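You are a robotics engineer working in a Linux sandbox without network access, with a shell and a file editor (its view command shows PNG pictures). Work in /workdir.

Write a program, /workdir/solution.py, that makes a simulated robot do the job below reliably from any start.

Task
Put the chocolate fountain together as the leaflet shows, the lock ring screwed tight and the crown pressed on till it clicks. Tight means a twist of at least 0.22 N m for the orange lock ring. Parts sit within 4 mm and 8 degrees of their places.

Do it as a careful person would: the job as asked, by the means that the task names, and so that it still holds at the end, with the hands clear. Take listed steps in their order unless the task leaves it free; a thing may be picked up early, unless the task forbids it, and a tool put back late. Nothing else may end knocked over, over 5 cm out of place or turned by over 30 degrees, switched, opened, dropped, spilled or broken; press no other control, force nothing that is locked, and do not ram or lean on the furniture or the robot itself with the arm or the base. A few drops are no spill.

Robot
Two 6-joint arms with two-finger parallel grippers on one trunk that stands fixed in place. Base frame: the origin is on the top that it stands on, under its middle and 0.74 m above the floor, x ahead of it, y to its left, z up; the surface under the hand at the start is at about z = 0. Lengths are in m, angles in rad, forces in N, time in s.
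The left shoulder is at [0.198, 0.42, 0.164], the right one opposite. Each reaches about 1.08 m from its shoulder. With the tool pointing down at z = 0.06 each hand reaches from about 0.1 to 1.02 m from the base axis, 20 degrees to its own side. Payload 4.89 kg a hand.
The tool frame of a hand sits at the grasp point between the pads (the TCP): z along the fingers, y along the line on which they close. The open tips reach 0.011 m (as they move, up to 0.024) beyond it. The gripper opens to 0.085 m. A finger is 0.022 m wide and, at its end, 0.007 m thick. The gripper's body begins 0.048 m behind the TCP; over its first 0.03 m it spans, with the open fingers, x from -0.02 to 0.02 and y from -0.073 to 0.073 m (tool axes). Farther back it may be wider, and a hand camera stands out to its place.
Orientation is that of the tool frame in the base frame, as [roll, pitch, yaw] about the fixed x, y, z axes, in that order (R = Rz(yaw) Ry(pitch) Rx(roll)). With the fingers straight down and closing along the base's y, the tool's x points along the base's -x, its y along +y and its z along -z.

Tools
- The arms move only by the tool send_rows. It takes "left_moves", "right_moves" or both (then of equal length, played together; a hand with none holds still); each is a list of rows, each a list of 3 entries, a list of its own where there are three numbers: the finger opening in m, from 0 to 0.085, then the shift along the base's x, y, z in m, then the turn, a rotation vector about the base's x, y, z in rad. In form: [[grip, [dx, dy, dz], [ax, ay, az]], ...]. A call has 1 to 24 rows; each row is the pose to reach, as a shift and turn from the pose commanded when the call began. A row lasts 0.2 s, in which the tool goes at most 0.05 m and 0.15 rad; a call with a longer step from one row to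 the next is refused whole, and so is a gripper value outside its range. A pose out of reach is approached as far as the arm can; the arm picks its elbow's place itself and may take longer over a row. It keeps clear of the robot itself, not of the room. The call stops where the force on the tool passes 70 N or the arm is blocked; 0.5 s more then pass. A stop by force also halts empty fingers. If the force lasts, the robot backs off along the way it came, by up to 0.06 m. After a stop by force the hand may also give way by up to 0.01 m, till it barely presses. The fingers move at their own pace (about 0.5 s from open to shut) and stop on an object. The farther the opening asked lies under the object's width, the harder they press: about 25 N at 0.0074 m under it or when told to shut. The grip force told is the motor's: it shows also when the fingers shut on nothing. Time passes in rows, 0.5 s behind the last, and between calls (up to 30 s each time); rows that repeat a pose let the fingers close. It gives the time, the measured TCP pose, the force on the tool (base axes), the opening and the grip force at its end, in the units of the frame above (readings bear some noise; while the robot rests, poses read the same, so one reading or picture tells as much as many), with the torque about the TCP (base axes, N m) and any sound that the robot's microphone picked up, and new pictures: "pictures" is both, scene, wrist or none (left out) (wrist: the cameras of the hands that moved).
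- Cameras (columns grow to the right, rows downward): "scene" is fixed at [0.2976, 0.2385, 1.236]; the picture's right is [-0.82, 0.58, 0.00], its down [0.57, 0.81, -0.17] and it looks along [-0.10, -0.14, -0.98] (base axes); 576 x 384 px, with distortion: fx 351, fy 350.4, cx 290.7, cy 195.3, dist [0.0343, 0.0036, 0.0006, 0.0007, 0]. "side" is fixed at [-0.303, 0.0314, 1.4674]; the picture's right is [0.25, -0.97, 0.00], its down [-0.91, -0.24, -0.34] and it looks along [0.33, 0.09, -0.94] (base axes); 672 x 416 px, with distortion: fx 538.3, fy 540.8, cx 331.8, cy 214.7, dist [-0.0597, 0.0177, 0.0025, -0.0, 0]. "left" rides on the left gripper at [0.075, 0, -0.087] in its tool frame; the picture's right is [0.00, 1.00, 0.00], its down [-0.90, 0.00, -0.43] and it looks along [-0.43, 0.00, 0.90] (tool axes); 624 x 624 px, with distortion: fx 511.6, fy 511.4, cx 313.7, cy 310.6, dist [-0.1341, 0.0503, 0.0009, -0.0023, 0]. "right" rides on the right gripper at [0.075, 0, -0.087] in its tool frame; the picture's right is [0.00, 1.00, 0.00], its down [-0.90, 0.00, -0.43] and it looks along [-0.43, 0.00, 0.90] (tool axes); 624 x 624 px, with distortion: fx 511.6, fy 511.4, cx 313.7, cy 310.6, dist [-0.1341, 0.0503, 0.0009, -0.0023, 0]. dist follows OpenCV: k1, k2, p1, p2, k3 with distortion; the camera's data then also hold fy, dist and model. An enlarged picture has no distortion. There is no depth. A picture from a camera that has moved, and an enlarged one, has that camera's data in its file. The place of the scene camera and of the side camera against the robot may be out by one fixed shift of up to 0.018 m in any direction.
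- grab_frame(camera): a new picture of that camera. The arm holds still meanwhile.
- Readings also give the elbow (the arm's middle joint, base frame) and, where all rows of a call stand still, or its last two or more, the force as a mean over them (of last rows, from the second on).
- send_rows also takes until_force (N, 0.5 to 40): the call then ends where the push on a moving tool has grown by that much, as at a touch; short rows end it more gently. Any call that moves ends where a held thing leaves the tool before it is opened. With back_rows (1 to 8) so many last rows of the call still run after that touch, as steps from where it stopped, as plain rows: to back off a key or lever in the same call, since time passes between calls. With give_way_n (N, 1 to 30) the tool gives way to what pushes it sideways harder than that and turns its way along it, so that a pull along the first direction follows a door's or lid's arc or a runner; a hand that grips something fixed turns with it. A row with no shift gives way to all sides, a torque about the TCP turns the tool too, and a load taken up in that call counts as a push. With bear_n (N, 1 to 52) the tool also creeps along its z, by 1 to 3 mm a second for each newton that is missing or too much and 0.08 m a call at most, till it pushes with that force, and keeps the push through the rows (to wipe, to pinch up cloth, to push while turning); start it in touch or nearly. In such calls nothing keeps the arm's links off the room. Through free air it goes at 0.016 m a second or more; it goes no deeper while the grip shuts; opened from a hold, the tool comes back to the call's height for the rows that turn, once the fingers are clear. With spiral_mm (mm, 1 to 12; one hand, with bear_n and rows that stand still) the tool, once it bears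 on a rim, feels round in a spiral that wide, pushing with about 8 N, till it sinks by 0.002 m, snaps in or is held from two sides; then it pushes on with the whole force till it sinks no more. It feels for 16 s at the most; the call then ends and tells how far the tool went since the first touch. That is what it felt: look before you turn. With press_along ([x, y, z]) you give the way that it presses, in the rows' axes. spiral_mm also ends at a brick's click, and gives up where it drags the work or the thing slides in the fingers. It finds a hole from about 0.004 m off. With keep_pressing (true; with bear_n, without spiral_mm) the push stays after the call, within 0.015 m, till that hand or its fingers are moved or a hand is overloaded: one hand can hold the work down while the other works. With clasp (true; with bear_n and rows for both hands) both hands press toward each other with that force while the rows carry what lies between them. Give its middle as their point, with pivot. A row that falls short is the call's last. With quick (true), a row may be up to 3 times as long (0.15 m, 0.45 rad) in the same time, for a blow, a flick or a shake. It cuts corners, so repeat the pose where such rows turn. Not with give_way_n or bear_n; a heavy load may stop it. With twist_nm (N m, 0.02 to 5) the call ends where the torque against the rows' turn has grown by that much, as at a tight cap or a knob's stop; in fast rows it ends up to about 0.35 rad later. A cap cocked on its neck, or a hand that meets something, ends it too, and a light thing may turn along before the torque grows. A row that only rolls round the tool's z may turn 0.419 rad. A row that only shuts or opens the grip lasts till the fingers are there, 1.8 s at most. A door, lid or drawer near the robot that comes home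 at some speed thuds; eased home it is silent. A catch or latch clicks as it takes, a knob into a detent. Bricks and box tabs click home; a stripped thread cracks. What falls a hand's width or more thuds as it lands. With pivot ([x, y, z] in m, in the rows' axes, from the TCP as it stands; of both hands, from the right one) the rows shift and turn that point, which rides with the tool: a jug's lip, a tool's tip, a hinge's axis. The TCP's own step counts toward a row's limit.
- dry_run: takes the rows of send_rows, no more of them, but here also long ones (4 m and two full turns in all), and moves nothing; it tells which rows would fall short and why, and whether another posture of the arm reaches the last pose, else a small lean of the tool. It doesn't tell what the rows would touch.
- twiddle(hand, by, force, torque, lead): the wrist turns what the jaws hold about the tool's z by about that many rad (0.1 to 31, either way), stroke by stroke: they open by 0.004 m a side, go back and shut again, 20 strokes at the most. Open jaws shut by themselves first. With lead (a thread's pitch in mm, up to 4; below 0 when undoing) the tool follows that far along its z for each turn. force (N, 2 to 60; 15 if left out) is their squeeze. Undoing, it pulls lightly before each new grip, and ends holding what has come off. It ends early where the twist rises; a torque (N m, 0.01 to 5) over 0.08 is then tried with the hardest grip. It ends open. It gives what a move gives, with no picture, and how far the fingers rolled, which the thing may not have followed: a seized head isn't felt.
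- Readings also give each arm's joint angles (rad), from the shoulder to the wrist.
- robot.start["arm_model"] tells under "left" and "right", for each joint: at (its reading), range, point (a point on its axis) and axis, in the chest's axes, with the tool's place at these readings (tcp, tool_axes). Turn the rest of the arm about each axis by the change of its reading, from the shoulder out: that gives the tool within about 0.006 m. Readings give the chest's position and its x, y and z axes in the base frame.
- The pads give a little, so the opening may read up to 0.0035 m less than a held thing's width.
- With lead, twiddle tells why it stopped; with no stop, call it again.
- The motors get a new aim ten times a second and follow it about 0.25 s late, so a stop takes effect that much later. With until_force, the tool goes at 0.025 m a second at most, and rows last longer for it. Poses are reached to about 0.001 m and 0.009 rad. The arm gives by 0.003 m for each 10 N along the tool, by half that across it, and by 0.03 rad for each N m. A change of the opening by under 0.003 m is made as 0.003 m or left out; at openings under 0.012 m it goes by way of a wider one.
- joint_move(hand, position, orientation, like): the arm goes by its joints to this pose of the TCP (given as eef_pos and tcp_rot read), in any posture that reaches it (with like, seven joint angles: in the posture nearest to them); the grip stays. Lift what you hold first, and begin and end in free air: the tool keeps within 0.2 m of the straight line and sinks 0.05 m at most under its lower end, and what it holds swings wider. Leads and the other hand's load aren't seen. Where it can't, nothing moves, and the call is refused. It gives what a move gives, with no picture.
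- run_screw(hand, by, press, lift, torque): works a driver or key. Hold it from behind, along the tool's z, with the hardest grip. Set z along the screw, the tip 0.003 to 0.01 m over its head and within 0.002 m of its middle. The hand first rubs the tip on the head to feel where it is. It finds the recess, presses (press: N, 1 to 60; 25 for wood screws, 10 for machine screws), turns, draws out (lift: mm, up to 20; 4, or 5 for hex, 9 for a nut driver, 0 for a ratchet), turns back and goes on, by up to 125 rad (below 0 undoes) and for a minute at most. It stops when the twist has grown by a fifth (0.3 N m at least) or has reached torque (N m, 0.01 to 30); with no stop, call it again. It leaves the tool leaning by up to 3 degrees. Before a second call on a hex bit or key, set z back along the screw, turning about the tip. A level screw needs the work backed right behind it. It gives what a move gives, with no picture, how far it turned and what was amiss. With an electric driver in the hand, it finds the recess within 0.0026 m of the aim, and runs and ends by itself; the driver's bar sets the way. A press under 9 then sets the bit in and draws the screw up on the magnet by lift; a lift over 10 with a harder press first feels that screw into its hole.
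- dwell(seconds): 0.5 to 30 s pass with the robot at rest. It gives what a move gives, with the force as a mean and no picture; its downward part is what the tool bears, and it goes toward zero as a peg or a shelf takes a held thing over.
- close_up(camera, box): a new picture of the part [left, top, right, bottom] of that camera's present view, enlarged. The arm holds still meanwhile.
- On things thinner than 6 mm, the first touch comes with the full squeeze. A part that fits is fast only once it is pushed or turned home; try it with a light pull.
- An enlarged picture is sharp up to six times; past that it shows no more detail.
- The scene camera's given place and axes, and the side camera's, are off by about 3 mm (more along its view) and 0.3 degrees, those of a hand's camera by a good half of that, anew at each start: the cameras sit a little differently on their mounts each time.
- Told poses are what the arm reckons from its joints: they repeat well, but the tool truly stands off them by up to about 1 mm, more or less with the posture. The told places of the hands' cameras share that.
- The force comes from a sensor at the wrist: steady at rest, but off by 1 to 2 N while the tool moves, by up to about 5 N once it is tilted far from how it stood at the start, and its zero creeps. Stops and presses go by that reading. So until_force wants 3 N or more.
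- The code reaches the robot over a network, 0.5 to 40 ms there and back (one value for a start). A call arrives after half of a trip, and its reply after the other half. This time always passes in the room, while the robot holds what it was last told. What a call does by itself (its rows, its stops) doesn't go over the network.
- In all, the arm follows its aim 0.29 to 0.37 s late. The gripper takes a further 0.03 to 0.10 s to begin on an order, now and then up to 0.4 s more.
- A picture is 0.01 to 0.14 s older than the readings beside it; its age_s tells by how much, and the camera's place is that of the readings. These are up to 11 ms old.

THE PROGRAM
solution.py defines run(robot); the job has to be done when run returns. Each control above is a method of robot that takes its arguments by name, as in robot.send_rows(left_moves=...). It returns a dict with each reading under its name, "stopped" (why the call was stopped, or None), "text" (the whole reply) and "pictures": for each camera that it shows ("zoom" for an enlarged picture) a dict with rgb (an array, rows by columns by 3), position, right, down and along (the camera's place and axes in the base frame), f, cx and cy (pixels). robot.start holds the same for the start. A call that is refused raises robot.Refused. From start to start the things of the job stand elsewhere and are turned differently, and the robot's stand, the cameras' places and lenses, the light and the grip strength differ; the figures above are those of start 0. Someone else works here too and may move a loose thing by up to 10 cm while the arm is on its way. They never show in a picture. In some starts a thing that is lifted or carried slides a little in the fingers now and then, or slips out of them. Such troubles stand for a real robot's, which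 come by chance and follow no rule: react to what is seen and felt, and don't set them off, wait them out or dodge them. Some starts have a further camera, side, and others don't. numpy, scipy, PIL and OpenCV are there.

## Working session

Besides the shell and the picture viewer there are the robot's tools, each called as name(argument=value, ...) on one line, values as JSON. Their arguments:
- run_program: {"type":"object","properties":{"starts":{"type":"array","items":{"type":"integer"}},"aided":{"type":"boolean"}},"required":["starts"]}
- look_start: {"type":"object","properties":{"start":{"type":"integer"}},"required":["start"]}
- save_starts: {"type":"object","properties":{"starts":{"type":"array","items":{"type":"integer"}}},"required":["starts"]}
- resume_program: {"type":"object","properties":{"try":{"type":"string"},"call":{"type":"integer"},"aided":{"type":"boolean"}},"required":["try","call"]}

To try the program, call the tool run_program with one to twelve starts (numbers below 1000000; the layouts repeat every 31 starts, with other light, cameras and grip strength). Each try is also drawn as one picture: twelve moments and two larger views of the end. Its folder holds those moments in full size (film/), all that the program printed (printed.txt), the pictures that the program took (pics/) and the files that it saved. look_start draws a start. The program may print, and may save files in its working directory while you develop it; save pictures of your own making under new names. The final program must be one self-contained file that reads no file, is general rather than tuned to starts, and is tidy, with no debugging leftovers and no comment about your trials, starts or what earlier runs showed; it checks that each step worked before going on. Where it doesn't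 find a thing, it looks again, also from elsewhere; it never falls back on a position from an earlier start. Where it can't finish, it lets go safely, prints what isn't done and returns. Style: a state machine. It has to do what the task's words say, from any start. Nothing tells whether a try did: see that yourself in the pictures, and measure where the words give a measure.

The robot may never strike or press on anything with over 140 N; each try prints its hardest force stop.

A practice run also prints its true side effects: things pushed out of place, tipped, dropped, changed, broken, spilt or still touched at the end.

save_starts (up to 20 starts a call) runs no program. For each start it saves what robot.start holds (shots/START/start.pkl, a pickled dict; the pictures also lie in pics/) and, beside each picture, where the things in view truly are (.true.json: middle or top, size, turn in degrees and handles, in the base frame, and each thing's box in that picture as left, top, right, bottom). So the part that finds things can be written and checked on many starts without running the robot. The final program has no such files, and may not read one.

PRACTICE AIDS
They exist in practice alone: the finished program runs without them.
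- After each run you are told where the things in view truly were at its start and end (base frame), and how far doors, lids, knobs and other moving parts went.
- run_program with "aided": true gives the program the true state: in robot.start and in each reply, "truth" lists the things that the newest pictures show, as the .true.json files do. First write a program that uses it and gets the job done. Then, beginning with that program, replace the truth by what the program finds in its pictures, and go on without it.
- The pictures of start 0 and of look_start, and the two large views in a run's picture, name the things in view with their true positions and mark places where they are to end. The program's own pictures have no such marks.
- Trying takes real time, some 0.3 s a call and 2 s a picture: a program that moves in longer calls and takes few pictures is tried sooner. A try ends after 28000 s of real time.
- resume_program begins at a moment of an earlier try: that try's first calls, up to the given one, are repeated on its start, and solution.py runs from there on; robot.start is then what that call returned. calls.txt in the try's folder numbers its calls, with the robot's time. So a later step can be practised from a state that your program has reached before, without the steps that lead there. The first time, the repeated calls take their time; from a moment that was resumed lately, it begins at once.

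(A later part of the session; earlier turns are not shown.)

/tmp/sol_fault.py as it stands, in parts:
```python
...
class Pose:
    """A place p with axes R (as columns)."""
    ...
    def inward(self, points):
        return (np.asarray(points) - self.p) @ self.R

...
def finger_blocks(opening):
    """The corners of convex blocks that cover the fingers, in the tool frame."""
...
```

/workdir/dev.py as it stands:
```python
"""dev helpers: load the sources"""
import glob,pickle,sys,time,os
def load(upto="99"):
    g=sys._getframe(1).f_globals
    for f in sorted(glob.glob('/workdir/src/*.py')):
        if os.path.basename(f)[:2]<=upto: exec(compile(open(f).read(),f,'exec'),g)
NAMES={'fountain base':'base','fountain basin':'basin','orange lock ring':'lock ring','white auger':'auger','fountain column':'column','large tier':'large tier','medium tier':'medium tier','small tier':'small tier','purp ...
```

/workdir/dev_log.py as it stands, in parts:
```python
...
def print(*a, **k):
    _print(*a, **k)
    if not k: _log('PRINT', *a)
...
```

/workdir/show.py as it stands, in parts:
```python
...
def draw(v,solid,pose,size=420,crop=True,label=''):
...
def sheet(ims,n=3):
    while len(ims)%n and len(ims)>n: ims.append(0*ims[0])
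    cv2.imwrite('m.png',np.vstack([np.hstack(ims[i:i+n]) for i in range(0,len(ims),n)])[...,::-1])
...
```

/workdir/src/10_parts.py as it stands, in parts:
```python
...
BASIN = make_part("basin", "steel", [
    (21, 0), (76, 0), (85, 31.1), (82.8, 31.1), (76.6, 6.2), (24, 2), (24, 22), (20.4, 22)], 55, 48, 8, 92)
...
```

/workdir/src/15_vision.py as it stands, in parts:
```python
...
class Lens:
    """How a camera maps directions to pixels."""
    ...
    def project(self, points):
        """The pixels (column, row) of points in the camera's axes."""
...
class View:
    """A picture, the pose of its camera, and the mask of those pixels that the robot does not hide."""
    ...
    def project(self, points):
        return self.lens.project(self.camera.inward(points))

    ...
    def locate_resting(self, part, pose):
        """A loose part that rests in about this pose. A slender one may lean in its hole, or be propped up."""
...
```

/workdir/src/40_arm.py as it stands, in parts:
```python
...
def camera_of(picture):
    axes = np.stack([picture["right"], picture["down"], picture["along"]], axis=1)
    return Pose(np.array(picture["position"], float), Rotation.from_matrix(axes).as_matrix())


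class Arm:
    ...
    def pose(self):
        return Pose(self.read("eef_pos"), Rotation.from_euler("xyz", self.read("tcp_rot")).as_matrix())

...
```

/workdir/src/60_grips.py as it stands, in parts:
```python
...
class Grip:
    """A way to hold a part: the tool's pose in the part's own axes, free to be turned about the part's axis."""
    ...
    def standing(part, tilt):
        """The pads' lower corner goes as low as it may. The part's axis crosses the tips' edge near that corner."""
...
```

```bash
cd /workdir; cat src/10_parts.py; cat src/70_measure.py; cat show.py; cat dev_log.py
```

```text
# --------------------------------------------------------------------------------------------------- the parts

class Solid:
    """A solid of revolution round z. Each profile is a closed, anticlockwise row of (radius, height) in m."""

    GRAIN = 0.2 * MM
    CREASE = np.cos(np.radians(24))
    MIDDLE = 0.45

    def __init__(self, profiles, ripple=0.0):
        """The ripple tells how far the real shape strays from a round one."""
        self.profiles, self.ripple = profiles, ripple
        self.corners = np.vstack(profiles)
        self.runs = np.vstack([np.roll(profile, -1, axis=0) - profile for profile in profiles])
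        self.normals = unit(self.runs[:, ::-1] * [1, -1])
        runs_before = np.vstack([profile - np.roll(profile, 1, axis=0) for profile in profiles])
        self.normals_before = unit(runs_before[:, ::-1] * [1, -1])
        self.radius, self.height = self.corners.max(axis=0)
        self.raster = np.zeros((int(self.height / self.GRAIN) + 4, int(self.radius / self.GRAIN) + 4), np.uint8)
        for profile in profiles:
            cv2.fillPoly(self.raster, [np.round(profile / self.GRAIN + [0, 1]).astype(np.int32)], 1)

    @property
    def slender(self):
        return self.height > 2 * self.radius

    def widest(self, low, high):
        """Its greatest radius between two heights."""
        rows = self.raster[max(int(low / self.GRAIN), 0):int(high / self.GRAIN) + 2]
        return np.flatnonzero(rows.any(axis=0)).max() * self.GRAIN

    @cached_property
    def steps(self):
        """Radii and heights of a few cylinders, standing on its foot, that cover it."""
        levels = np.array([0, 0.25, 0.45, 0.6, 1]) * self.height
        return list({self.widest(low, self.height): high for low, high in zip(levels, levels[1:])}.items())

    def middle(self, pose):
        """Where its centre of mass is, roughly."""
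        return pose.outward(self.MIDDLE * self.height * UP)

    def _middle_height(self, dip):
        return ((self.corners - [0, self.MIDDLE * self.height]) @ [np.cos(dip), np.sin(dip)]).max()

    @cached_property
    def dip(self):
        """How steeply its axis runs down toward its top when it lies on its side."""
        return min(np.radians(np.arange(-15, 15, 0.1)), key=self._middle_height)

    def tipped(self, heading, dip):
        """Its pose on the table with its middle over the origin, and its axis dipping toward the heading."""
        axis = np.cos(dip) * heading - np.sin(dip) * UP
        return Pose.along(self._middle_height(dip) * UP - self.MIDDLE * self.height * axis, axis)

    def lying(self, heading):
        return self.tipped(heading, self.dip)

    @property
    def upside_down(self):
        return Pose(self.height * UP, turn([0, np.pi, 0]))

    def blocks(self, eye, points):
        """Does the solid lie between the eye and each of the points? All are in the solid's own axes."""
        middle = self.height / 2 * UP
        ball = np.hypot(self.radius, self.height / 2)
        rays = unit(eye - points)
        nearest = dot(middle - points, rays)
        first = np.maximum(nearest - ball, 0.0)
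        steps = np.minimum(first[:, None] + np.arange(0, 2 * ball, 0.8 * MM), length(eye - points)[:, None])
        x, y, z = (points[:, [i]] + steps * rays[:, [i]] for i in range(3))
        rows = np.clip(z / self.GRAIN + 1.5, 0, self.raster.shape[0] - 1).astype(int)
        columns = np.minimum(np.hypot(x, y) / self.GRAIN + 0.5, self.raster.shape[1] - 1).astype(int)
        return self.raster[rows, columns].any(axis=1)

    def _round_samples(self, eye, spots, count):
        """Points round the circles through (radius, height) spots: the spots' indices and the outward ways."""
        counts = (count * np.sqrt(spots[:, 0] / 0.02)).astype(int) // 2 * 2
        facing = turn(np.arctan2(eye[1], eye[0]) * UP)
        return np.repeat(np.arange(len(spots)), counts), np.vstack([circle(n) for n in counts]) @ facing.T

    @staticmethod
    def _in_space(pairs, outward):
        return pairs[:, :1] * outward + pairs[:, 1:] * UP

    def outline(self, eye, count):
        """Points and tangents of the edges that show from the eye, about count of them round a 20 mm circle."""
        index, outward = self._round_samples(eye, self.corners, count)
        points = self._in_space(self.corners[index], outward)
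        after, before = (self._in_space(normals[index], outward) for normals in (self.normals, self.normals_before))
        lit = [dot(normal, eye - points) > 0 for normal in (after, before)]
        shows = (lit[0] != lit[1]) | (lit[0] & (dot(after, before) < self.CREASE))
        creases = points[shows], np.cross(UP, outward[shows]), unit(after + before)[shows]

        counts = np.round(length(self.runs) * count / 0.126).astype(int) * (np.abs(self.normals[:, 0]) > 0.3)
        index = np.repeat(np.arange(len(counts)), counts)
        share = np.concatenate([(np.arange(n) + 0.5) / max(n, 1) for n in counts])
        spots = self.corners[index] + share[:, None] * self.runs[index]
        slope = self.normals[index, 1] / self.normals[index, 0]
        cosine = (spots[:, 0] - slope * (eye[2] - spots[:, 1])) / (length(eye[:2]) + 1e-9)
        grazed = np.tile(np.flatnonzero(np.abs(cosine) < 0.97), 2)
        angle = np.arctan2(eye[1], eye[0]) + np.arccos(cosine[grazed]) * np.repeat([1, -1], len(grazed) // 2)
        outward = np.stack([np.cos(angle), np.sin(angle), 0 * angle], axis=1)
        limbs = [self._in_space(pairs, outward)
                 for pairs in (spots[grazed], unit(self.runs)[index[grazed]], self.normals[index[grazed]])]

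        points, tangents, normals = (np.vstack(both) for both in zip(creases, limbs))
        free = ~self.blocks(eye, points + 0.5 * MM * normals)
        return points[free], tangents[free]

    def surface(self, eye):
        """Points on the faces that show from the eye."""
        counts = np.round(length(self.runs) / (5 * MM) + 0.15).astype(int)
        face = np.repeat(np.arange(len(counts)), counts)
        share = np.concatenate([(np.arange(n) + 0.5) / max(n, 1) for n in counts])
        spots = self.corners[face] + share[:, None] * self.runs[face]
        index, outward = self._round_samples(eye, spots, 14)
        points, normals = (self._in_space(pairs[index], outward) for pairs in (spots, self.normals[face]))
        facing = dot(normals, unit(eye - points)) > 0.35
        return points[facing][~self.blocks(eye, (points + 0.5 * MM * normals)[facing])]


class Screw(Solid):
    """A core with thin flights round it. Seen along the axis, they fill its outline; from the side, the core shows."""

    def __init__(self, envelope, core, flights):
        """The flights run between two heights."""
        super().__init__([envelope])
        self.core, self.flights = Solid([core]), flights

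    def outline(self, eye, count):
        """Where the flights make the outline ragged, it is given fewer points."""
        pieces = []
        for (points, tangents), filled in ((super().outline(eye, count), True), (self.core.outline(eye, count), False)):
            steepness = np.abs(unit(eye - points)[:, 2])
            ragged = (steepness < 0.75) & (np.searchsorted(self.flights, points[:, 2]) == 1)
            shows = ((steepness > 0.5) == filled) & (~ragged | (np.arange(len(points)) % 3 == 0))
            pieces.append((points[shows], tangents[shows]))
        return tuple(np.vstack(both) for both in zip(*pieces))

    def surface(self, eye):
        return self.core.surface(eye)


@dataclass(eq=False)
class Part:
    """A part of the fountain. Heights are counted from its own foot, except for seat."""
    name: str
    colour: str
    solid: Solid
    seat: float                 # the height of its foot above the table once it is fitted
    grip_width: float = 0.0
    grip_low: float = 0.0       # the fingertips go down to here
    mouth: float = 0.0          # the height of its foot above the table when it first meets the fountain

    @property
    def floors(self):
        """The heights at which it can stand when loose."""
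        return {AUGER: [BLOCK_FLOOR], COLUMN: [0.0, BLOCK_FLOOR]}.get(self, [0.0])

    @property
    def tumbles(self):
        """The poses at the origin in which a short part can come to rest after a fall, other than upright."""
        poses = [self.solid.lying(heading) for heading in circle(16)]
        return {RING: poses[:8], CROWN: poses}.get(self, []) + [self.solid.upside_down] * (self in TIERS + [CROWN])


def make_part(name, colour, profile, *sizes, ripple=0.0):
    """A part from figures in mm."""
    return Part(name, colour, Solid([np.array(profile, float) * MM], ripple * MM), *(size * MM for size in sizes))


def tier_profile(bore, skirt, top):
    """A collar with a domed skirt round it."""
    collar, dome = bore + 4.7, top - 14
    curve = [(collar + (skirt - collar) * share, dome * (1 - share ** 2.7)) for share in np.linspace(1, 0, 9)]
    lining = [(r - 1.5, z - 1.5) for r, z in curve[-2:0:-1]] + [(skirt - 2, 0)]
    return curve + [(collar, top - 0.6), (collar - 0.6, top), (bore, top), (bore, top - 16.5)] + lining


BASE = make_part("base", "dark", [
    (0, 0), (74.8, 0), (71.8, 49.8), (20, 55), (20, 90.8), (18.9, 92), (17.3, 92), (16.4, 91), (16.4, 72), (5.4, 72),
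    (5.4, 58), (0, 58)], 0)
BASIN = make_part("basin", "steel", [
    (21, 0), (76, 0), (85, 31.1), (82.8, 31.1), (76.6, 6.2), (24, 2), (24, 22), (20.4, 22)], 55, 48, 8, 92)
RING = make_part("lock ring", "orange", [(20.4, 0), (26.5, 0), (26.5, 14), (20.4, 14)], 77, 53.7, 2.5, 92)
AUGER = Part("auger", "white", Screw(
    MM * np.array([(0, 0), (4, 0), (4, 25), (7.9, 33), (7.9, 122), (5, 129), (5, 150.5), (0, 150.5)]),
    MM * np.array([(0, 0), (4, 0), (4, 130), (5, 130), (5, 150.5), (0, 150.5)]),
    MM * np.array([25, 129])), *MM * np.array([58, 10, 133, 92]))
COLUMN = make_part("column", "steel", [
    (8.5, 0), (15.8, 0), (16, 20), (21, 20), (21, 48), (18, 51), (18, 80), (15, 83), (15, 108), (12, 111), (12, 132),
    (10.8, 132.3), (10, 142), (8.5, 142)], 72, 23.5, 112, 209)
LARGE_TIER = make_part("large tier", "steel", tier_profile(18.3, 65.8, 36), 103.3, 45.6, 24, 214)
MEDIUM_TIER = make_part("medium tier", "steel", tier_profile(15.3, 52.9, 33), 138, 39.6, 21, 214)
SMALL_TIER = make_part("small tier", "steel", tier_profile(12.3, 40.8, 30), 169, 33.6, 18, 214)
CROWN = make_part("crown", "purple", [
    (11, 0), (15.9, 0), (15.6, 11), (20.4, 24), (18.4, 24), (12.6, 12), (10.9, 8)], 204, 41.3, 3, 214, ripple=0.7)

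BLOCK_FLOOR = 6 * MM        # the floor of the drying block's holes
TIERS = [LARGE_TIER, MEDIUM_TIER, SMALL_TIER]
DISHES = [BASIN, *TIERS]
LEAFLET_ORDER = [BASE, BASIN, RING, AUGER, COLUMN, *TIERS, CROWN]


def stacked(parts):
    """The fountain that parts make when they sit in their places."""
    solid = Solid([profile + [0, part.seat] for part in parts for profile in part.solid.profiles])
    return Part("fountain", parts[:2][-1].colour, solid, 0.0)


# --------------------------------------------------------------------------------------- measuring from close by

def views_all_round(shop, arm, middle, least_distance):
    """Up to four views of a point, from near and far, with the hand turned differently for each."""
    poses = [arm.gazing(middle, least_distance + more, yaw, slant)
             for yaw in YAWS for more, slant in ((0.0, 0.35), (0.09, 0.2), (0.04, 0.65))]
    usable = np.flatnonzero(shop.visible_shares(arm, poses, middle + 0.04 * circle(8), np.ones(8)) > 0.7)
    usable = usable[np.argsort(arm.kinematics.solve_poses(poses)[usable, 5])]
    for count, sector in enumerate(np.array_split(usable, 4)):
        ranks = np.abs(np.arange(len(sector)) - len(sector) / 2) + len(sector) * (sector % 3 != count % 2)
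        path = next(filter(None, (shop.path(arm, poses[i]) for i in sector[np.argsort(ranks)][:3])), None)
        if path:
            arm.move(path)
            yield shop.look(arm)


def calibrate(shop, arm):
    """Find how the camera truly sits on its hand, from views of the fountain with the hand turned all round.

    The unknown errors are those of the fountain's place, of the camera's place and of the camera's axes.
    """
    height, place = stacked(shop.fitted).solid.height, shop.places[BASE]
    middle = place.p + max(height - 0.06, 0.07) * UP
    expected = np.array([10, 10, 0.7, 1.5, 1.5, 1.5, 3, 3, 3]) * MM
    sightings = [(view.camera, match_fountain(shop, view, shop.fitted, 3 * MM * np.eye(3)))
                 for view in views_all_round(shop, arm, middle, 0.19 + height - middle[2])]
    good = [(camera, match) for camera, match in sightings if match.merit > FOUND]
    if 2 * len(good) < len(sightings):
        if shop.fitted == [BASE]:
            del shop.places[BASE]
        raise Setback(f"the {arm.name} camera does not see the fountain")
    effects, misses = [np.diag(0.4 * MM / expected)], [np.zeros(9)]
    for camera, match in good:
        effects.append(np.hstack([np.eye(3), -camera.R, np.cross(middle - camera.p, camera.R.T).T]))
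        misses.append(match.pose.p - flat(place.p))
    errors = np.linalg.lstsq(np.vstack(effects), np.concatenate(misses), rcond=None)[0]
    shop.places[BASE] = Pose(flat(place.p + errors[:3]))
    arm.mount = arm.mount.carry(Pose(errors[3:6], turn(errors[6:])))
    arm.calibrated = True


def measure_hold(arm):
    """Match the part in the hand in the last picture. It may have slid along the pads and turned between them."""
    part, pose, view = arm.hold.part, arm.held_pose, arm.view(arm.unshaded())
    x, y, z = arm.pose.R.T
    sideways = np.cross(y, pose.axis)
    colour = "any" if part is COLUMN else part.colour       # in the air, the column's sides mirror the table
    by_its_rim = part is CROWN              # then it can also rock from side to side
    pivot = part.solid.height if by_its_rim else pose.inward(arm.pose.outward(0.01 * UP))[2]
    shifts, turns = np.array([x, z, 0.15 * y]) * MM, np.array([0.015 * y, (0.1 if by_its_rim else 0.003) * sideways])

    def swung(pose, axis, most):
        hinge = pose.outward(pivot * UP)
        angles = np.arange(0, most, 1.2 * MM / max(part.solid.radius, part.solid.height))
        spins = [turn(angle * axis) for angle in np.r_[angles, -angles[1:]]]
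        return [Pose(hinge + spin @ (pose.p - hinge), spin @ pose.R) for spin in spins]

    poses = swung(pose, sideways, 0.22) if by_its_rim else [pose]
    match = view.locate(part.solid, colour, poses, 0.4 * shifts, 0.4 * turns, pivot, reach=0.7 * MM)
    start = match.pose if by_its_rim else pose
    for slide in (0.0, 0.01, 0.02) if part is COLUMN else (0.0,):
        poses = swung(start.raised(-slide), y, 0.4 if slide else 0.3)
        moved = view.locate(part.solid, colour, poses, 3 * shifts, 3 * turns, pivot, reach=0.01)
        if moved.edges > 0.5:
            match = match.unless(moved, 0.06 if moved.doubt < 0.8 * MM else 0.25)
        if match.edges > 0.7:
            break
    return match


def match_fountain(shop, view, parts, shifts):
    """Match the fountain that these parts make. If it turns out to stand elsewhere, that is a setback."""
    fountain, place = stacked(parts), shop.places[BASE]
    match = view.locate(fountain.solid, fountain.colour, [place], shifts)
    if match.edges < 0.55:
        elsewhere = view.locate(fountain.solid, fountain.colour, [place], shifts, reach=0.11)
        if elsewhere.edges > match.edges + 0.2 and elsewhere.merit > FOUND:
            match = elsewhere
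    if match.edges > 0.5 and length(flat(match.pose.p - place.p)) > 0.012:
        shop.places[BASE] = Pose(flat(match.pose.p))
        raise Setback("the fountain has moved")
    return match


def sight_fountain(shop, view, parts):
    """Update the fountain's place from a view. Tells whether it showed well enough for that."""
    match = match_fountain(shop, view, parts, np.diag([2, 2, 0.3]) * MM)
    clear = match.edges > 0.55 and match.doubt < 0.8 * MM
    if clear:
        shop.places[BASE] = Pose(flat(match.pose.p))
    return clear


def measure_fitted(shop, view, part):
    """Match a part that is expected on the fountain: in its seat, leaning there, or hanging somewhere above it."""
    if not sight_fountain(shop, view, shop.fitted + [part]):
        sight_fountain(shop, view, shop.fitted)
    seat = shop.places[BASE].raised(part.seat)
    freedom = np.diag([0.4, 0.4, 2]) * MM, 0.015 * np.eye(3)[:2]
    rises = np.arange(0, part.mouth - part.seat + 0.004, 1.5 * MM)
    guesses = [[seat.raised(rise) for rise in some] for some in np.array_split(rises, 6)]
    for least, most in ((0.0, 0.12), (0.12, 0.19)) if part is AUGER else ():
        guesses.append([Pose.along(seat.p, UP + slope) for slope in square(0.2, 0.01) if least <= length(slope) < most])
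    matches = [view.fit(part.solid, part.colour, seat.raised(rise), *freedom) for rise in (0, 0.003, 0.006)]
    matches += [view.locate(part.solid, part.colour, poses, *freedom, reach=1.5 * MM) for poses in guesses]
    return max(matches, key=merit_of)


def side_views(shop, arm, part):
    """Slanting views of the part's seat, from up to three sides in turn."""
    middle = shop.places[BASE].p + (part.seat + 0.6 * part.solid.height) * UP
    points = np.vstack([middle + part.solid.radius * circle(8) + rise * part.solid.height * UP for rise in (-0.4, 0.4)])
    poses = [arm.gazing(middle, distance, yaw, slant)
             for yaw in YAWS for distance, slant in ((0.26, 0.8), (0.28, 0.55))]
    merits = shop.visible_shares(arm, poses, points, np.ones(len(points)))
    merits = np.where(merits > 0.5, merits + [0.5 * pose.axis[2] - 0.15 * arm.way_to(pose) for pose in poses], -np.inf)
    for _ in range(3):
        view = shop.look_from_best([(merit, arm, pose) for merit, pose in zip(merits, poses) if merit > -np.inf])
        if view is None:
            raise Setback(f"the {arm.name} camera does not get round the fountain")
        yield view
        merits -= [length(pose.p - arm.pose.p) < 0.1 for pose in poses]
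"""show.py run:idx ... -> m.png overlays of logged fits"""
from dev import *;load('60')
def getfit(run,i,_c={}):
    if run not in _c: _c[run]=pickle.load(open(f'runs/{run}/fits.pkl','rb'))
    f=_c[run][i];rgb=cv2.imdecode(f['jpg'],1)
    return f,View(Lens(dict(f['lens'],rgb=rgb)),Pose(*f['camera']),rgb,np.unpackbits(f['clear']).reshape(624,624)>0)
def draw(v,solid,pose,size=420,crop=True,label=''):
    im=v.rgb.copy();im[~v.clear]=im[~v.clear]*[.7,.7,1.]
    px=v.project(v._outline(solid,pose,4)[0]);ok=px[(px>0).all(1)&(px<624).all(1)]
    if crop and len(ok):
        c=(ok.max(0)+ok.min(0))/2;r=int(min(312,np.ptp(ok,axis=0).max()/2+25));x0,y0=np.clip(c-r,0,624-2*r).astype(int)
    else: r=312;x0=y0=0
    k=size/(2*r);im=cv2.resize(im[y0:y0+2*r,x0:x0+2*r],(size,size),interpolation=cv2.INTER_CUBIC)
    for p in (px-[x0,y0]+.5)*k-.5:
        if 0<=p[0]<size-1 and 0<=p[1]<size-1: im[int(p[1]+.5),int(p[0]+.5):int(p[0]+2.5)]=(255,0,0)
    cv2.putText(im,label,(3,14),0,.45,(255,255,0));return im
def sheet(ims,n=3):
    while len(ims)%n and len(ims)>n: ims.append(0*ims[0])
    cv2.imwrite('m.png',np.vstack([np.hstack(ims[i:i+n]) for i in range(0,len(ims),n)])[...,::-1])
if __name__=='__main__':
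    ims=[]
    for a in sys.argv[1:]:
        run,i=a.split(':');f,v=getfit(run,int(i.rstrip('f')));ims.append(draw(v,Solid(f['profiles']),Pose(*f['pose']),crop=i[-1]!='f',label=a))
    sheet(ims)


# ======== dev hooks
import time as _time, pickle as _pickle, traceback as _tb
np.set_printoptions(suppress=True)
_LOG = open('log.txt', 'w')
def _log(*a): print(*a, file=_LOG, flush=True)
_print = print
def print(*a, **k):
    _print(*a, **k)
    if not k: _log('PRINT', *a)
_NAMES={'fountain base':'base','fountain basin':'basin','orange lock ring':'lock ring','white auger':'auger','fountain column':'column','large tier':'large tier','medium tier':'medium tier','small tier':'small tier','purple crown':'crown'}
class Logged:
    def __init__(s, robot):
        s._r = robot; s.start = robot.start; s.Refused = robot.Refused; s.n = 0; s.truth = {}; s.t = 0
    def __getattr__(s, name):
        f = getattr(s._r, name)
        def call(**kw):
            o = f(**kw); s.n += 1; s.t = o.get('time', s.t)
            h = kw.get('hand') or ('left' if 'left_moves' in kw else 'right')
            rows = kw.get(h + '_moves')
            odd = {k: v for k, v in o.items() if k not in ('text', 'pictures', 'truth', 'time', 'stopped') and not k.startswith(('left_', 'right_', 'chest', 'stopped')) and 'joints allow' not in k and 'hardest press' not in k}
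            opts = {k: v for k, v in kw.items() if not k.endswith('_moves')}
            line = f"  {s.n} t={o.get('time')} {'' if rows else name} {h[0]}{len(rows) if rows else ''} {[round(rows[-1][0]*1000), [round(x*1000,1) for x in rows[-1][1]]] if rows else ''} {opts or ''}"
            if h + '_eef_pos' in o:
                line += f" -> {[round(x*1000,1) for x in o[h+'_eef_pos']]} {o[h+'_tcp_rot']} F{o[h+'_ft_force']} M{o[h+'_moment']} w{o[h+'_grip_width']} g{o[h+'_grip_force']}"
            _log(line.replace(', ', ','), str(o.get('stopped') or '')[:110], odd or '')
            if any('lean' in k or 'ram' in k for k in odd): _print('!!', s.n, odd)
            if any('reach' in k or 'short' in k or 'lean' in k for k in odd): _log('   !!', s.n, odd, o.get(h + '_joint angles'))
            if o.get('truth') and o.get('pictures'): s.truth = {_NAMES.get(t['name'], t['name']): t for t in o['truth']}
            return o
        return call
_R = [None]; _FITS = []
def _wrap_state(name):
    f = getattr(Assembly, name)
    def g(self):
        c0 = _time.process_time()
        extra = ''
        if name == 'approach': extra = f"{self.plan.arm.name} tilt {np.degrees(np.arctan2(self.plan.grip.tool.axis[0], -self.plan.grip.tool.axis[2])):.0f} gap {self.plan.grip.gap} at {self.plan.tool.p.round(3)} spot {self.plan.spot}"
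        _log(f'== {name} {self.part.name} t={_R[0].t} call={_R[0].n} cpu={c0:.0f}', extra)
        return f(self)
    g.__name__ = name
    setattr(Assembly, name, g)
for _n in 'survey choose approach reach grasp set_down carry align insert tighten press inspect recover finish give_up search loosen topple'.split():
    if hasattr(Assembly, _n): _wrap_state(_n)
def _logfit(who, self, solid, colour, m, ref):
    name = next((p.name for p in LEAFLET_ORDER if p.solid is solid), 'fountain')
    mid = m.pose.outward(solid.height / 2 * UP); t = _R[0].truth.get('base' if name == 'fountain' else name)
    err = '' if t is None else f"true_err {(((m.pose.p if name == 'fountain' else mid) - np.array(t['centre']) * [1, 1, name != 'fountain']) * 1000).round(1)} tilt {t['tilt']}"
    _log(f"   fit#{len(_FITS)} {who} {name} e={m.edges:.2f} c={m.colour:.2f} d={m.doubt * 1000:.2f} p={(m.pose.p * 1000).round(1)} moved={((m.pose.p - ref.p) * 1000).round(1)} lean={np.degrees(m.pose.lean):.1f}", err)
    _FITS.append(dict(who=who, name=name, profiles=solid.profiles, colour=colour, pose=(m.pose.p, m.pose.R), first=(ref.p, ref.R), camera=(self.camera.p, self.camera.R),
        lens=dict(f=self.lens.focal[0], fy=self.lens.focal[1], cx=self.lens.centre[0], cy=self.lens.centre[1], dist=self.lens.distortion),
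        jpg=cv2.imencode('.jpg', self.rgb, [cv2.IMWRITE_JPEG_QUALITY, 97])[1], clear=np.packbits(self.clear), truth=t, call=_R[0].n))
    return m
_lr = View.locate_resting
def _lr2(self, part, pose):
    import sys
    m = _lr(self, part, pose)
    if 'collect' in (sys._getframe(1).f_code.co_name, sys._getframe(2).f_code.co_name): return m
    return _logfit('locate_resting', self, part.solid, part.colour, m, pose)
View.locate_resting = _lr2
_mh = measure_hold
def measure_hold(arm): return _logfit('measure_hold', arm.view(arm.unshaded()), arm.hold.part.solid, arm.hold.part.colour, _mh(arm), arm.held_pose)
_mf = measure_fitted
def measure_fitted(shop, view, part):
    ref = shop.places[BASE].raised(part.seat); return _logfit('measure_fitted', view, part.solid, part.colour, _mf(shop, view, part), ref)
_mfo = match_fountain
def match_fountain(shop, view, parts, shifts):
    ref = shop.places[BASE]; f = stacked(parts); return _logfit('match_fountain', view, f.solid, f.colour, _mfo(shop, view, parts, shifts), ref)
_run_search = Search.run
def _run_search2(self, *a, **k):
    try: _run_search(self, *a, **k)
    finally: _log('   places', {p.name: (q.p * 1000).round().astype(int).tolist() for p, q in self.shop.places.items()}, 'leaflet', self.shop.leaflet and (self.shop.leaflet.p.round(2), self.shop.leaflet.R[:2, 0].round(2)), 'bounds', self.shop.bounds.round(2).tolist())
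Search.run = _run_search2
_cal = calibrate
def calibrate(shop, arm):
    m0 = arm.mount; _cal(shop, arm); d = m0.relate(arm.mount)
    _log('   calibrated', arm.name, (d.p * 1000).round(2), (rotvec_of(d.R) * 1000).round(1), (arm.mount.p * 1000).round(1), 'base', (shop.places[BASE].p * 1000).round(1))
_run = run
def run(robot):
    _R[0] = Logged(robot)
    try: _run(_R[0])
    except Exception: _log(_tb.format_exc()); raise
    finally:
        _log(f'== end t={_R[0].t} calls={_R[0].n} cpu={_time.process_time():.0f}'); _pickle.dump(_FITS, open('fits.pkl', 'wb'))
_la = View.locate_askew
def _la2(self, part, pose, spread=0.0):
    m = _la(self, part, pose, spread)
    return _logfit('locate_askew', self, part.solid, part.colour, m, pose) if spread else m
View.locate_askew = _la2
```

```bash
cd /workdir; cat src/50_table.py; cat src/40_arm.py | sed -n 1,220p
```

```text
# ------------------------------------------------------------------------------------- what is on the table

SIGHT = 0.76                # up to this distance a hand's camera tells the parts apart


class TableMap:
    """Which cells of the table top the cameras have seen from near enough, and which were bare."""

    CELL = 0.01

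    def __init__(self):
        x, y = np.meshgrid(np.arange(-0.15, 1.0, self.CELL), np.arange(-1.0, 1.1, self.CELL), indexing="ij")
        self.points = np.stack([x, y, 0 * x], axis=-1)
        self.work_area = (1.0 * ((x > 0) & (x < 0.62) & (y > -0.55) & (y < 0.72))
                          + 0.25 * ((x > -0.08) & (x < 0.8) & (y > -0.65) & (y < 0.85)))
        self.searched = np.zeros(x.shape, bool)
        self.bare = np.zeros(x.shape, bool)

    def note(self, view):
        pixels = view.project(self.points)
        self.bare |= pick(view.clear & view.colours["table"], pixels)
        well_inside = cv2.erode(view.clear.astype(np.uint8), np.ones((31, 31))) > 0
        self.searched |= pick(well_inside, pixels) & (length(self.points - view.camera.p) < SIGHT)

    def at(self, layer, points):
        return pick(layer.T, (points[..., :2] - self.points[0, 0, :2]) / self.CELL)

    def solid_patches(self):
        """The middles of the patches of bare table that are too big to be specks."""
        return self.points[cv2.erode(self.bare.astype(np.uint8), np.ones((5, 5))) > 0]

    def find_leaflet(self, views):
        """The leaflet's pose, from where the lower and side edges of its face stand out against the table; or None."""
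        ahead, across, _ = np.eye(3)
        lower, side = np.linspace(-0.2, 0.2, 12)[:, None] * across, np.linspace(0.1, 0.65, 12)[:, None] * LEAFLET_TOP
        edges = np.array([lower, side + LEAFLET_WIDTH / 2 * across, side - LEAFLET_WIDTH / 2 * across])
        inward = 0.011 * np.array([ahead, -across, across])[:, None]
        places = self.points[np.all(np.abs(self.points[..., :2] - [0.55, 0]) < [0.25, 0.6], axis=-1)]
        yaws = np.radians(np.arange(-36, 37, 2))
        shares = np.zeros((len(yaws), len(places), 3))
        for share, yaw in zip(shares, yaws):
            on, off = (places[:, None, None] + (edges + way * inward) @ turn(yaw * UP).T for way in (1, -1))
            possible = self.at(self.bare, 2 * on[:, 0] - off[:, 0]).sum(axis=1) < 2
            stands_out = table_shows = False
            for view in views:
                table = view.clear & view.colours["table"]
                inside, outside = view.project(on[possible]), view.project(off[possible])
                stands_out |= pick(view.clear & ~table, inside) & pick(table, outside)
                table_shows |= pick(table, inside)
            share[possible] = np.mean(stands_out - 3.0 * table_shows, axis=2)
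        merits = np.minimum(shares[..., 0], shares[..., 1:].max(axis=2)) + 0.2 * shares.sum(axis=2)
        if merits.max() < 0.6:
            return None
        best_yaws, best_places = np.nonzero(merits > merits.max() - 0.05)
        return Pose(places[best_places].mean(axis=0), turn(yaws[best_yaws].mean() * UP))


class Workplace:
    """Both arms and what is known of the things round them."""

    # Joint angles that keep an arm out of the way: turned outward, or else drawn up high.
    BERTHS = np.array([[np.radians(heading), -0.15, elbow, elbow - 0.15, np.pi / 2, 0.0]
                       for elbow, headings in ((1.55, (-50, -35, -70)), (1.0, (-20, -90, -5, 15, 35, 50)))
                       for heading in headings])

    def __init__(self, robot):
        self.robot = robot
        self.arms = [Arm(robot, "left"), Arm(robot, "right")]
        self.table = TableMap()
        self.leaflet = None
        self.places = {}            # the poses of the loose parts and of the base
        self.fallen = set()         # parts that have slipped out of the fingers, or may have tumbled unseen
        self.bumps = []             # thin posts where the fingers have met something
        self.fitted = [BASE]
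        self.berths = {}
        reached = np.vstack([self.spheres_of(arm, arm.joints)[0] for arm in self.arms])[:, :2]
        self.bounds = np.array([[-1.0, min(reached[:, 1].min() - 0.12, -0.72)],
                                np.maximum(reached.max(axis=0) + 0.06, [0.72, 0.65])])

    def other(self, arm):
        return self.arms[1 - self.arms.index(arm)]

    @staticmethod
    def spheres_of(arm, joints):
        """Centres and radii of spheres that cover an arm's links and its hand."""
        places, axes, capsules = arm.kinematics.forward(joints[None])
        centres, radii = beads(capsules, list(range(8)), 7)
        hand = hand_spheres(arm.opening)
        return np.vstack([centres[0], places + hand[:, :3] @ axes[0].T]), np.r_[radii, hand[:, 3]]

    def screens(self, arm, joints):
        """Spheres that can block the view of an arm in this posture: its links, the other arm and the mast."""
        mast = beads(MAST, list(range(6)), 24)
        own = beads(arm.kinematics.forward(joints[None])[2], list(range(5)), 9)
        centres, radii = self.spheres_of(self.other(arm), self.other(arm).joints)
        return np.vstack([mast[0][0], own[0][0], centres]), np.r_[mast[1], own[1], radii]

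    def on_fountain(self, pose):
        return length(flat(pose.p - self.places[BASE].p)) < 0.02

    def note_bump(self, arm):
        """Either finger may have met it."""
        for side in (-1, 1):
            x, y, z = arm.pose.outward([0, side * (arm.opening / 2 + 0.01), fingertip(arm.opening)])
            self.bumps.append((x, y, MM, z))

    def posts(self, without=()):
        """Upright cylinders (x, y, radius, height) that cover the fountain, the loose parts and the bumps."""
        posts = list(self.bumps)
        for part, pose in self.places.items():
            if part in without:
                continue
            if pose.lean > 0.3:
                spots = pose.outward(np.linspace(0, part.solid.height, 8)[:, None] * UP)
                posts += [(x, y, part.solid.radius, z + part.solid.radius) for x, y, z in spots]
            else:
                pieces = [(piece, piece.seat) for piece in self.fitted] if part is BASE else [(part, pose.p[2])]
                posts += [(*pose.p[:2], radius, foot + height)
                          for piece, foot in pieces for radius, height in piece.solid.steps]
        return np.array(posts)

    def planner(self, arm, without=(), hold=None, opening=None, other_parked=False):
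        """A planner for the arm as it is, or with another load or opening, or with the other arm parked."""
        other = self.other(arm)
        places, axes, links = other.kinematics.forward((self.berths[other] if other_parked else other.joints)[None])
        hand = hand_spheres(other.opening)
        if other.hold is not None:
            hand = np.vstack([hand, other.hold.spheres()])
        balls = (places + hand[:, :3] @ axes[0].T)[None]
        capsules = tuple(np.hstack(both) for both in zip(links, (balls, balls, hand[:, 3])))
        hold = hold or arm.hold
        rooms = [Room(capsules, self.posts(left_out), self.leaflet, self.bounds) for left_out in ((), without)]
        opening = arm.opening if opening is None else opening
        return Planner(arm.kinematics, arm.shunned, *rooms, opening, hold and hold.spheres())

    def path(self, arm, goal):
        """Tool poses that lead the arm to the goal, or None."""
        joints = arm.kinematics.solve_poses([goal])[0]
        route = None if np.isnan(joints[0]) else self.planner(arm).route(arm.joints, joints)
        if route is None:
            return None
        places, axes, _ = arm.kinematics.forward(route)
        return [Pose(*pose) for pose in zip(places[1:-1], axes[1:-1])] + [goal]

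    def travel(self, arm, goals):
        """Take the arm to the first of the goals that there is a way to, and tell which that is."""
        for goal in goals:
            path = self.path(arm, goal)
            if path:
                arm.move(path)
                return goal
        raise Setback(f"the {arm.name} arm finds no way")

    def foreseen(self, part, done=False):
        """The workplace as it will be when a part's turn has come, or when it is done."""
        later = copy(self)
        later.fitted = LEAFLET_ORDER[:LEAFLET_ORDER.index(part) + done]
        later.places = {other: pose for other, pose in self.places.items() if other not in later.fitted[1:]}
        return later

    def free_berths(self, arm):
        """The berths that the arm has a way to, and that the fountain will not grow into."""
        now, later = self.planner(arm), self.foreseen(CROWN, done=True).planner(arm)
        free = np.minimum(now.clearance(self.BERTHS), later.clearance(self.BERTHS)) > 0.002
        return (joints for joints in self.BERTHS[free] if now.route(arm.joints, joints) is not None)

    def choose_berths(self):
        for arm in self.arms:
            self.berths[arm] = next(self.free_berths(arm), arm.joints)

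    def berthings(self):
        """Set the berths in each of the possible ways in turn, the best first."""
        self.choose_berths()
        yield
        for berths in zip_longest(*(islice(self.free_berths(arm), 1, None) for arm in self.arms)):
            self.berths.update({arm: berth for arm, berth in zip(self.arms, berths) if berth is not None})
            yield

    def park(self, arm):
        if np.abs(self.berths[arm] - arm.joints).max() > 0.05:
            places, axes, _ = arm.kinematics.forward(self.berths[arm][None])
            self.travel(arm, [Pose(places[0], axes[0])])

    def park_both(self):
        """One arm may have to make way before the other can get to its best berth."""
        for arm in self.arms + self.arms[:1]:
            self.choose_berths()
            self.park(arm)

    def look(self, arm):
        """A new view from the arm's camera. The part in its hand counts as hiding what is behind it."""
        arm.stand(1, pictures="wrist")
        camera = arm.pose.carry(arm.mount)
        robot_parts = screened(camera.p, camera.outward(arm.rays.reshape(-1, 3)), *self.screens(arm, arm.joints))
        view = arm.view(arm.unshaded() & arm.past_load() & ~arm.enlarged(robot_parts))
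        self.table.note(view)
        return view

    def visible_shares(self, arm, poses, points, weights, margin=1):
        """Which share of the weighted points the camera would see from each tool pose; 0 if it can't go there."""
        joints = arm.kinematics.solve_poses(poses)
        clear = cv2.erode((arm.unshaded() & arm.past_load()).astype(np.uint8), np.ones((margin, margin))) > 0
        shares = np.zeros(len(poses))
        for i in np.flatnonzero(self.planner(arm).clearance(joints) > 0.005):
            camera = poses[i].carry(arm.mount)
            pixels = arm.lens.project(camera.inward(points))
            shown = np.flatnonzero(pick(clear, pixels) & (length(points - camera.p) < SIGHT))
            shares[i] = weights[shown][~screened(camera.p, points[shown], *self.screens(arm, joints[i]))].sum()
        return shares / weights.sum()

    def overlook(self, wanted, earlier):
        """Take a view from high up, and from elsewhere than the earlier ones, that shows most of the wanted cells."""
        points, weights = (layer[::3, ::3][wanted[::3, ::3] > 0] for layer in (self.table.points, wanted))
        offers = []
        for arm in self.arms:
            poses = [arm.gazing(np.array([x, y, 0.0]), 0.56, yaw, slant)
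                     for x in (0.1, 0.25, 0.4, 0.55) for y in np.arange(-0.5, 0.7, 0.165)
                     for yaw in np.arange(8) * np.pi / 4 for slant in (0.0, 0.35)]
            poses = [pose for pose in poses if all(length(pose.outward(arm.mount.p) - view.camera.p) > 0.08
                                                   for view in earlier)]
            shares = self.visible_shares(arm, poses, points, weights, 33)
            offers += [(share / (1 + 0.08 * arm.way_to(pose)), arm, pose)
                       for share, pose in zip(shares, poses) if share > 0]
        view = self.look_from_best(offers)
        if view is None:
            raise Setback("no camera gets to where it is needed")
        return view

    def look_from_best(self, offers):
        """A view from the best of the offered (merit, arm, tool pose) that there is a way to; or None."""
        for _, arm, pose in sorted(offers, key=lambda offer: -offer[0])[:12]:
            path = self.path(arm, pose)
            if path:
                arm.move(path)
                return self.look(arm)
        return None

    def update_bounds(self):
        """Let the arms go as far as the table has been seen to reach, since walls may stand beyond it."""
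        patches = self.table.solid_patches()[:, :2]
        if len(patches):
            self.bounds[0, 1] = min(self.bounds[0, 1], patches[:, 1].min() - 0.15)
            self.bounds[1] = np.maximum(self.bounds[1], patches.max(axis=0) + 0.03)


# ------------------------------------------------------------------------------------------------------ an arm

class Setback(Exception):
    """A step did not go as meant."""


class FellShort(Setback):
    """An arm did not get to where it was sent."""


@dataclass
class Hold:
    """A part between the fingers."""
    part: Part
    pose: Pose                  # its pose in the tool frame
    rest: Pose                  # the pose in which it is to be put down, were that at the origin

    @property
    def by_rim(self):
        """Is it pinched by its wall, rather than gripped across its axis?"""
        return abs(self.pose.axis[1]) > 0.5

    def spheres(self):
        """Spheres (x, y, z, radius) that cover the part, in the tool frame."""
        solid = self.part.solid
        if solid.slender:
            radius = solid.radius
            centres = np.linspace(radius, solid.height - radius, 9)[:, None] * UP
        else:
            radius = solid.height / 2
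            centres = (solid.radius - 0.7 * radius) * circle(16) + radius * UP
        return np.column_stack([self.pose.outward(centres), np.full(len(centres), radius)])

    def tool_for(self, foot, yaw):
        """The tool pose, with this heading, that holds the part as it would rest on a point."""
        tool = self.rest.carry(self.pose.inverse)
        return Pose(foot, turn((yaw - np.arctan2(-tool.R[0, 1], tool.R[1, 1])) * UP)).carry(tool)

    def shortfall(self):
        """How far above its seat a tier has to be let go, lest the hand meet the top of the column."""
        if self.part.mouth < COLUMN.seat + COLUMN.solid.height - MM:
            return 0.0
        outline = np.concatenate(np.linspace(UNDERSIDE[:-1], UNDERSIDE[1:], 30))
        points = self.pose.inward(np.insert(outline, 1, 0.0, axis=1))
        lowest = points[length(points[:, :2]) < 0.016, 2].min(initial=1.0)
        return max(self.part.mouth + 3 * MM - lowest - self.part.seat, 0.0)


def camera_of(picture):
    axes = np.stack([picture["right"], picture["down"], picture["along"]], axis=1)
    return Pose(np.array(picture["position"], float), Rotation.from_matrix(axes).as_matrix())


class Arm:
    """One arm with its fingers and its camera."""

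    ROW_SHIFT, ROW_TURN, ROW_TIME, ROWS = 0.043, 0.125, 0.2, 24
    COARSE = 4                  # masks are worked out for every so many pixels

    def __init__(self, robot, name):
        self.robot, self.name = robot, name
        self.reply = robot.start
        self.kinematics = Kinematics(robot.start["arm_model"][name])
        self.grip = FULL_OPENING
        self.hold = None
        self.sounds = ""
        self.shunned = []           # postures that it has failed to get to
        picture = robot.start["pictures"][name]
        self.lens = Lens(picture)
        self.mount = self.pose.relate(camera_of(picture))
        self.calibrated = False
        rows, columns = np.mgrid[tuple(slice(self.COARSE / 2 - 0.5, size, self.COARSE) for size in self.lens.shape)]
        self.rays = self.lens.rays(np.column_stack([columns.ravel(), rows.ravel()])).reshape(*rows.shape, 3)

    def read(self, what):
        return np.array(self.reply[f"{self.name}_{what}"], float)

    @property
    def pose(self):
        return Pose(self.read("eef_pos"), Rotation.from_euler("xyz", self.read("tcp_rot")).as_matrix())

    @property
    def joints(self):
        return Kinematics.six(self.read("joint angles"))

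    @property
    def opening(self):
        return float(np.clip(self.read("grip_width"), 0, FULL_OPENING))

    @property
    def yaw(self):
        across = self.pose.R[:, 1]
        return np.arctan2(-across[0], across[1])

    @property
    def held_pose(self):
        return self.pose.carry(self.hold.pose)

    def grips(self, width):
        """Is something of this width between the shut fingers?"""
        return self.opening > max(width - 0.005, 0.4 * width)

    def way_to(self, pose):
        """How far the joint that turns most has to turn to reach the pose."""
        return np.abs(self.kinematics.solve_poses([pose]) - self.joints).max()

    def handiest(self, poses, costs):
        """The poses of finite cost, the cheap and near ones first."""
        costs = costs + 0.06 * np.nan_to_num(np.abs(self.kinematics.solve_poses(poses) - self.joints)).sum(axis=1)
        return [poses[i] for i in np.argsort(costs) if costs[i] < np.inf]

    def send(self, rows, **options):
        """Send a row for each of these tool poses. Tells why the call was stopped, if it was."""
        start = self.pose
        moves = [[self.grip, np.round(row.p - start.p, 5).tolist(), np.round(rotvec_of(row.R @ start.R.T), 5).tolist()]
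                 for row in rows]
        self.reply = self.robot.send_rows(**{f"{self.name}_moves": moves}, **options)
        self.sounds += str(self.reply.get("heard") or "")
        return self.reply["stopped"]

    def stand(self, rows, **options):
        return self.send([self.pose] * rows, **options)

        self.grip = float(np.clip(opening, 0, FULL_OPENING))
        self.stand(2)

    def calls_along(self, poses, pace):
        """The rows of each call on the way through the poses. Each call starts and ends gently."""
        poses = [self.pose] + poses
        places = np.array([pose.p for pose in poses])
        axes = Rotation.from_matrix([pose.R for pose in poses])
        legs = np.maximum(length(np.diff(places, axis=0)) / self.ROW_SHIFT,
                          (axes[1:] * axes[:-1].inv()).magnitude() / self.ROW_TURN)
        gone = np.r_[0, np.cumsum(legs / pace + 1e-6)]
        ends = np.linspace(0, gone[-1], int(gone[-1] / (self.ROWS - 4)) + 2)
        for begin, end in zip(ends, ends[1:]):
            count = int(end - begin) + (3 if end - begin > 0.5 else 1)
            speeds = np.minimum(np.minimum(np.arange(1, count + 1), np.arange(count, 0, -1)), 2)
            marks = np.minimum(begin + (end - begin) * np.cumsum(speeds) / speeds.sum(), end)
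            spots = np.column_stack([np.interp(marks, gone, places[:, i]) for i in range(3)])
            yield [Pose(*row) for row in zip(spots, Slerp(gone, axes)(marks).as_matrix())]

    def follow(self, poses, pace=1.0, **options):
        """Go through the poses in turn. Tells why it was stopped, if it was."""
        way = [self.pose]
        for rows in self.calls_along(poses, pace):
            stopped = self.send(rows, **options)
            way += rows
            if stopped and "passed its limit" in stopped:
                self.retreat(way)
            if stopped:
                return stopped
            if length(self.pose.p - rows[-1].p) > 0.008 or self.pose.angle_to(rows[-1]) > 0.05:
                self.retreat(way)
                raise FellShort(f"the {self.name} arm fell short of its aim")
        return None

    def retreat(self, way):
        """Remember where on its way the arm could not go on, and go back a little."""
        here = np.argmin([length(pose.p - self.pose.p) + 0.3 * pose.angle_to(self.pose) for pose in way])
        onward = np.nan_to_num(self.kinematics.solve_poses(way[:here + 4][-1:])[0] - self.joints)
        self.shunned.append(self.joints + Planner.SHUN * unit(onward))
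        for rows in self.calls_along(way[max(here - 2, 0):here + 1][::-1], 0.5):
            self.send(rows)

    def move(self, poses, pace=1.0):
        """Follow poses through free air."""
        stopped = self.follow(poses, pace)
        if stopped:
            raise Setback(f"the {self.name} arm was stopped: {stopped}")

    def rise(self, height, pace):
        """Go straight up by a height, or as far as the arm gets."""
        poses = [self.pose.raised(rise) for rise in np.linspace(0, height, 11)[1:]]
        reachable = np.isfinite(self.kinematics.solve_poses(poses)[:, 0]).cumprod().sum()
        if reachable:
            with suppress(FellShort):
                self.move(poses[:reachable], pace)

    def feel(self, pose, speed, force):
        """Go slowly to a pose, or till a touch. Tells whether there was one."""
        stopped = self.follow([pose], speed * self.ROW_TIME / self.ROW_SHIFT, until_force=force)
        if stopped and "as was asked" not in stopped:
            raise Setback(f"the {self.name} arm was stopped: {stopped}")
        return bool(stopped)

    def unshaded(self):
        """The mask of those pixels that neither the fingers nor what they hold can hide."""
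        shade = np.zeros(self.lens.shape, np.uint8)
        for corners in finger_blocks(self.opening):
            pixels = self.lens.project(self.mount.inward(corners))
            cv2.fillConvexPoly(shade, cv2.convexHull(np.round(pixels).astype(np.int32)), 1)
        shade[[0, -1]] = shade[:, [0, -1]] = 1
        return cv2.dilate(shade, np.ones((7, 7))) == 0

    def enlarged(self, coarse_mask):
        """A mask over the camera's rays as one over its pixels, with a margin."""
        mask = cv2.dilate(coarse_mask.reshape(self.rays.shape[:2]).astype(np.uint8), np.ones((3, 3)))
        return cv2.resize(mask, self.lens.shape[::-1], interpolation=cv2.INTER_NEAREST) > 0

    def past_load(self):
        """The mask of those pixels that look past, or through the bore of, the part in the hand."""
        if self.hold is None:
            return np.ones(self.lens.shape, bool)
        camera = self.hold.pose.relate(self.mount)
        far = camera.outward(0.4 * self.rays.reshape(-1, 3))
        pieces = [self.hold.part.solid.blocks(camera.p, piece) for piece in np.array_split(far, 12)]
        return ~self.enlarged(np.concatenate(pieces))

    def view(self, clear):
        """The picture of the last reply."""
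        return View(self.lens, self.pose.carry(self.mount), self.reply["pictures"][self.name]["rgb"], clear)

    def gazing(self, point, distance, yaw, slant):
        """The tool pose from which the camera looks at a point, slanting forward from the vertical."""
        axes = tool_axes(yaw, slant - GAZE)
        return Pose(point - distance * tool_axes(yaw, slant)[:, 2] - axes @ self.mount.p, axes)
```

```bash
cd /workdir; cat > t_3113.py <<'EOF'
from dev import *;load('60')
import json
from show import draw,sheet
def pic(path,opening=0.07):
    d=json.load(open(path+'.json'));d['rgb']=cv2.imread(path+'.png')[...,::-1].copy()
    lens=Lens(d);mount=Pose(np.array([.075,0,-.087]),Rotation.from_matrix(np.array([[0,1,0],[-.9,0,-.43],[-.43,0,.9]]).T).as_matrix())
    shade=np.zeros(lens.shape,np.uint8)
    for c in finger_blocks(opening):
        cv2.fillConvexPoly(shade,cv2.convexHull(np.round(lens.project(mount.inward(c))).astype(np.int32)),1)
    shade[[0,-1]]=shade[:,[0,-1]]=1
    return View(lens,camera_of(d),d['rgb'],cv2.dilate(shade,np.ones((7,7)))==0)
if __name__=='__main__':
    ims=[]
    for n in ('024','033','041','051','059','066'):
        v=pic(f'runs/057_start3113/pics/{n}_left',Grip.standing(BASIN,0.).opening)
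        m=v.locate_resting(BASIN,Pose(np.array([.264,.531,0])))
        print(n,v.camera.p,m.pose.p.round(4),f'e={m.edges:.2f} c={m.colour:.2f} shown={m.shown:.2f}')
        im=draw(v,BASIN.solid,m.pose,size=520,label=n)
        ims.append(im)
        if n in('024','033'):
            k=np.zeros_like(v.rgb);k[v.colours['steel']]=(200,200,200);k[v.colours['table']]=(0,120,0);k[v.colours['dark']&~v.colours['steel']]=(60,60,160);k[v.colours['orange']]=(255,128,0)
            ims.append(cv2.resize(k,(520,520)))
    sheet(ims[:6])
EOF
python3 t_3113.py
```

```text
024 [0.2443 0.5303 0.231 ] [2.662e-01 5.309e-01 2.000e-04] e=0.39 c=0.33 shown=0.84
033 [0.2475 0.541  0.231 ] [2.657e-01 5.309e-01 2.000e-04] e=0.40 c=0.52 shown=0.84
041 [0.2467 0.5414 0.2312] [2.658e-01 5.312e-01 2.000e-04] e=0.39 c=0.52 shown=0.84
051 [0.2461 0.5401 0.2309] [2.657e-01 5.307e-01 3.000e-04] e=0.39 c=0.43 shown=0.84
059 [0.2467 0.5409 0.2314] [2.657e-01 5.309e-01 2.000e-04] e=0.38 c=0.44 shown=0.84
066 [0.2474 0.5412 0.2308] [2.657e-01 5.308e-01 2.000e-04] e=0.40 c=0.52 shown=0.84
```

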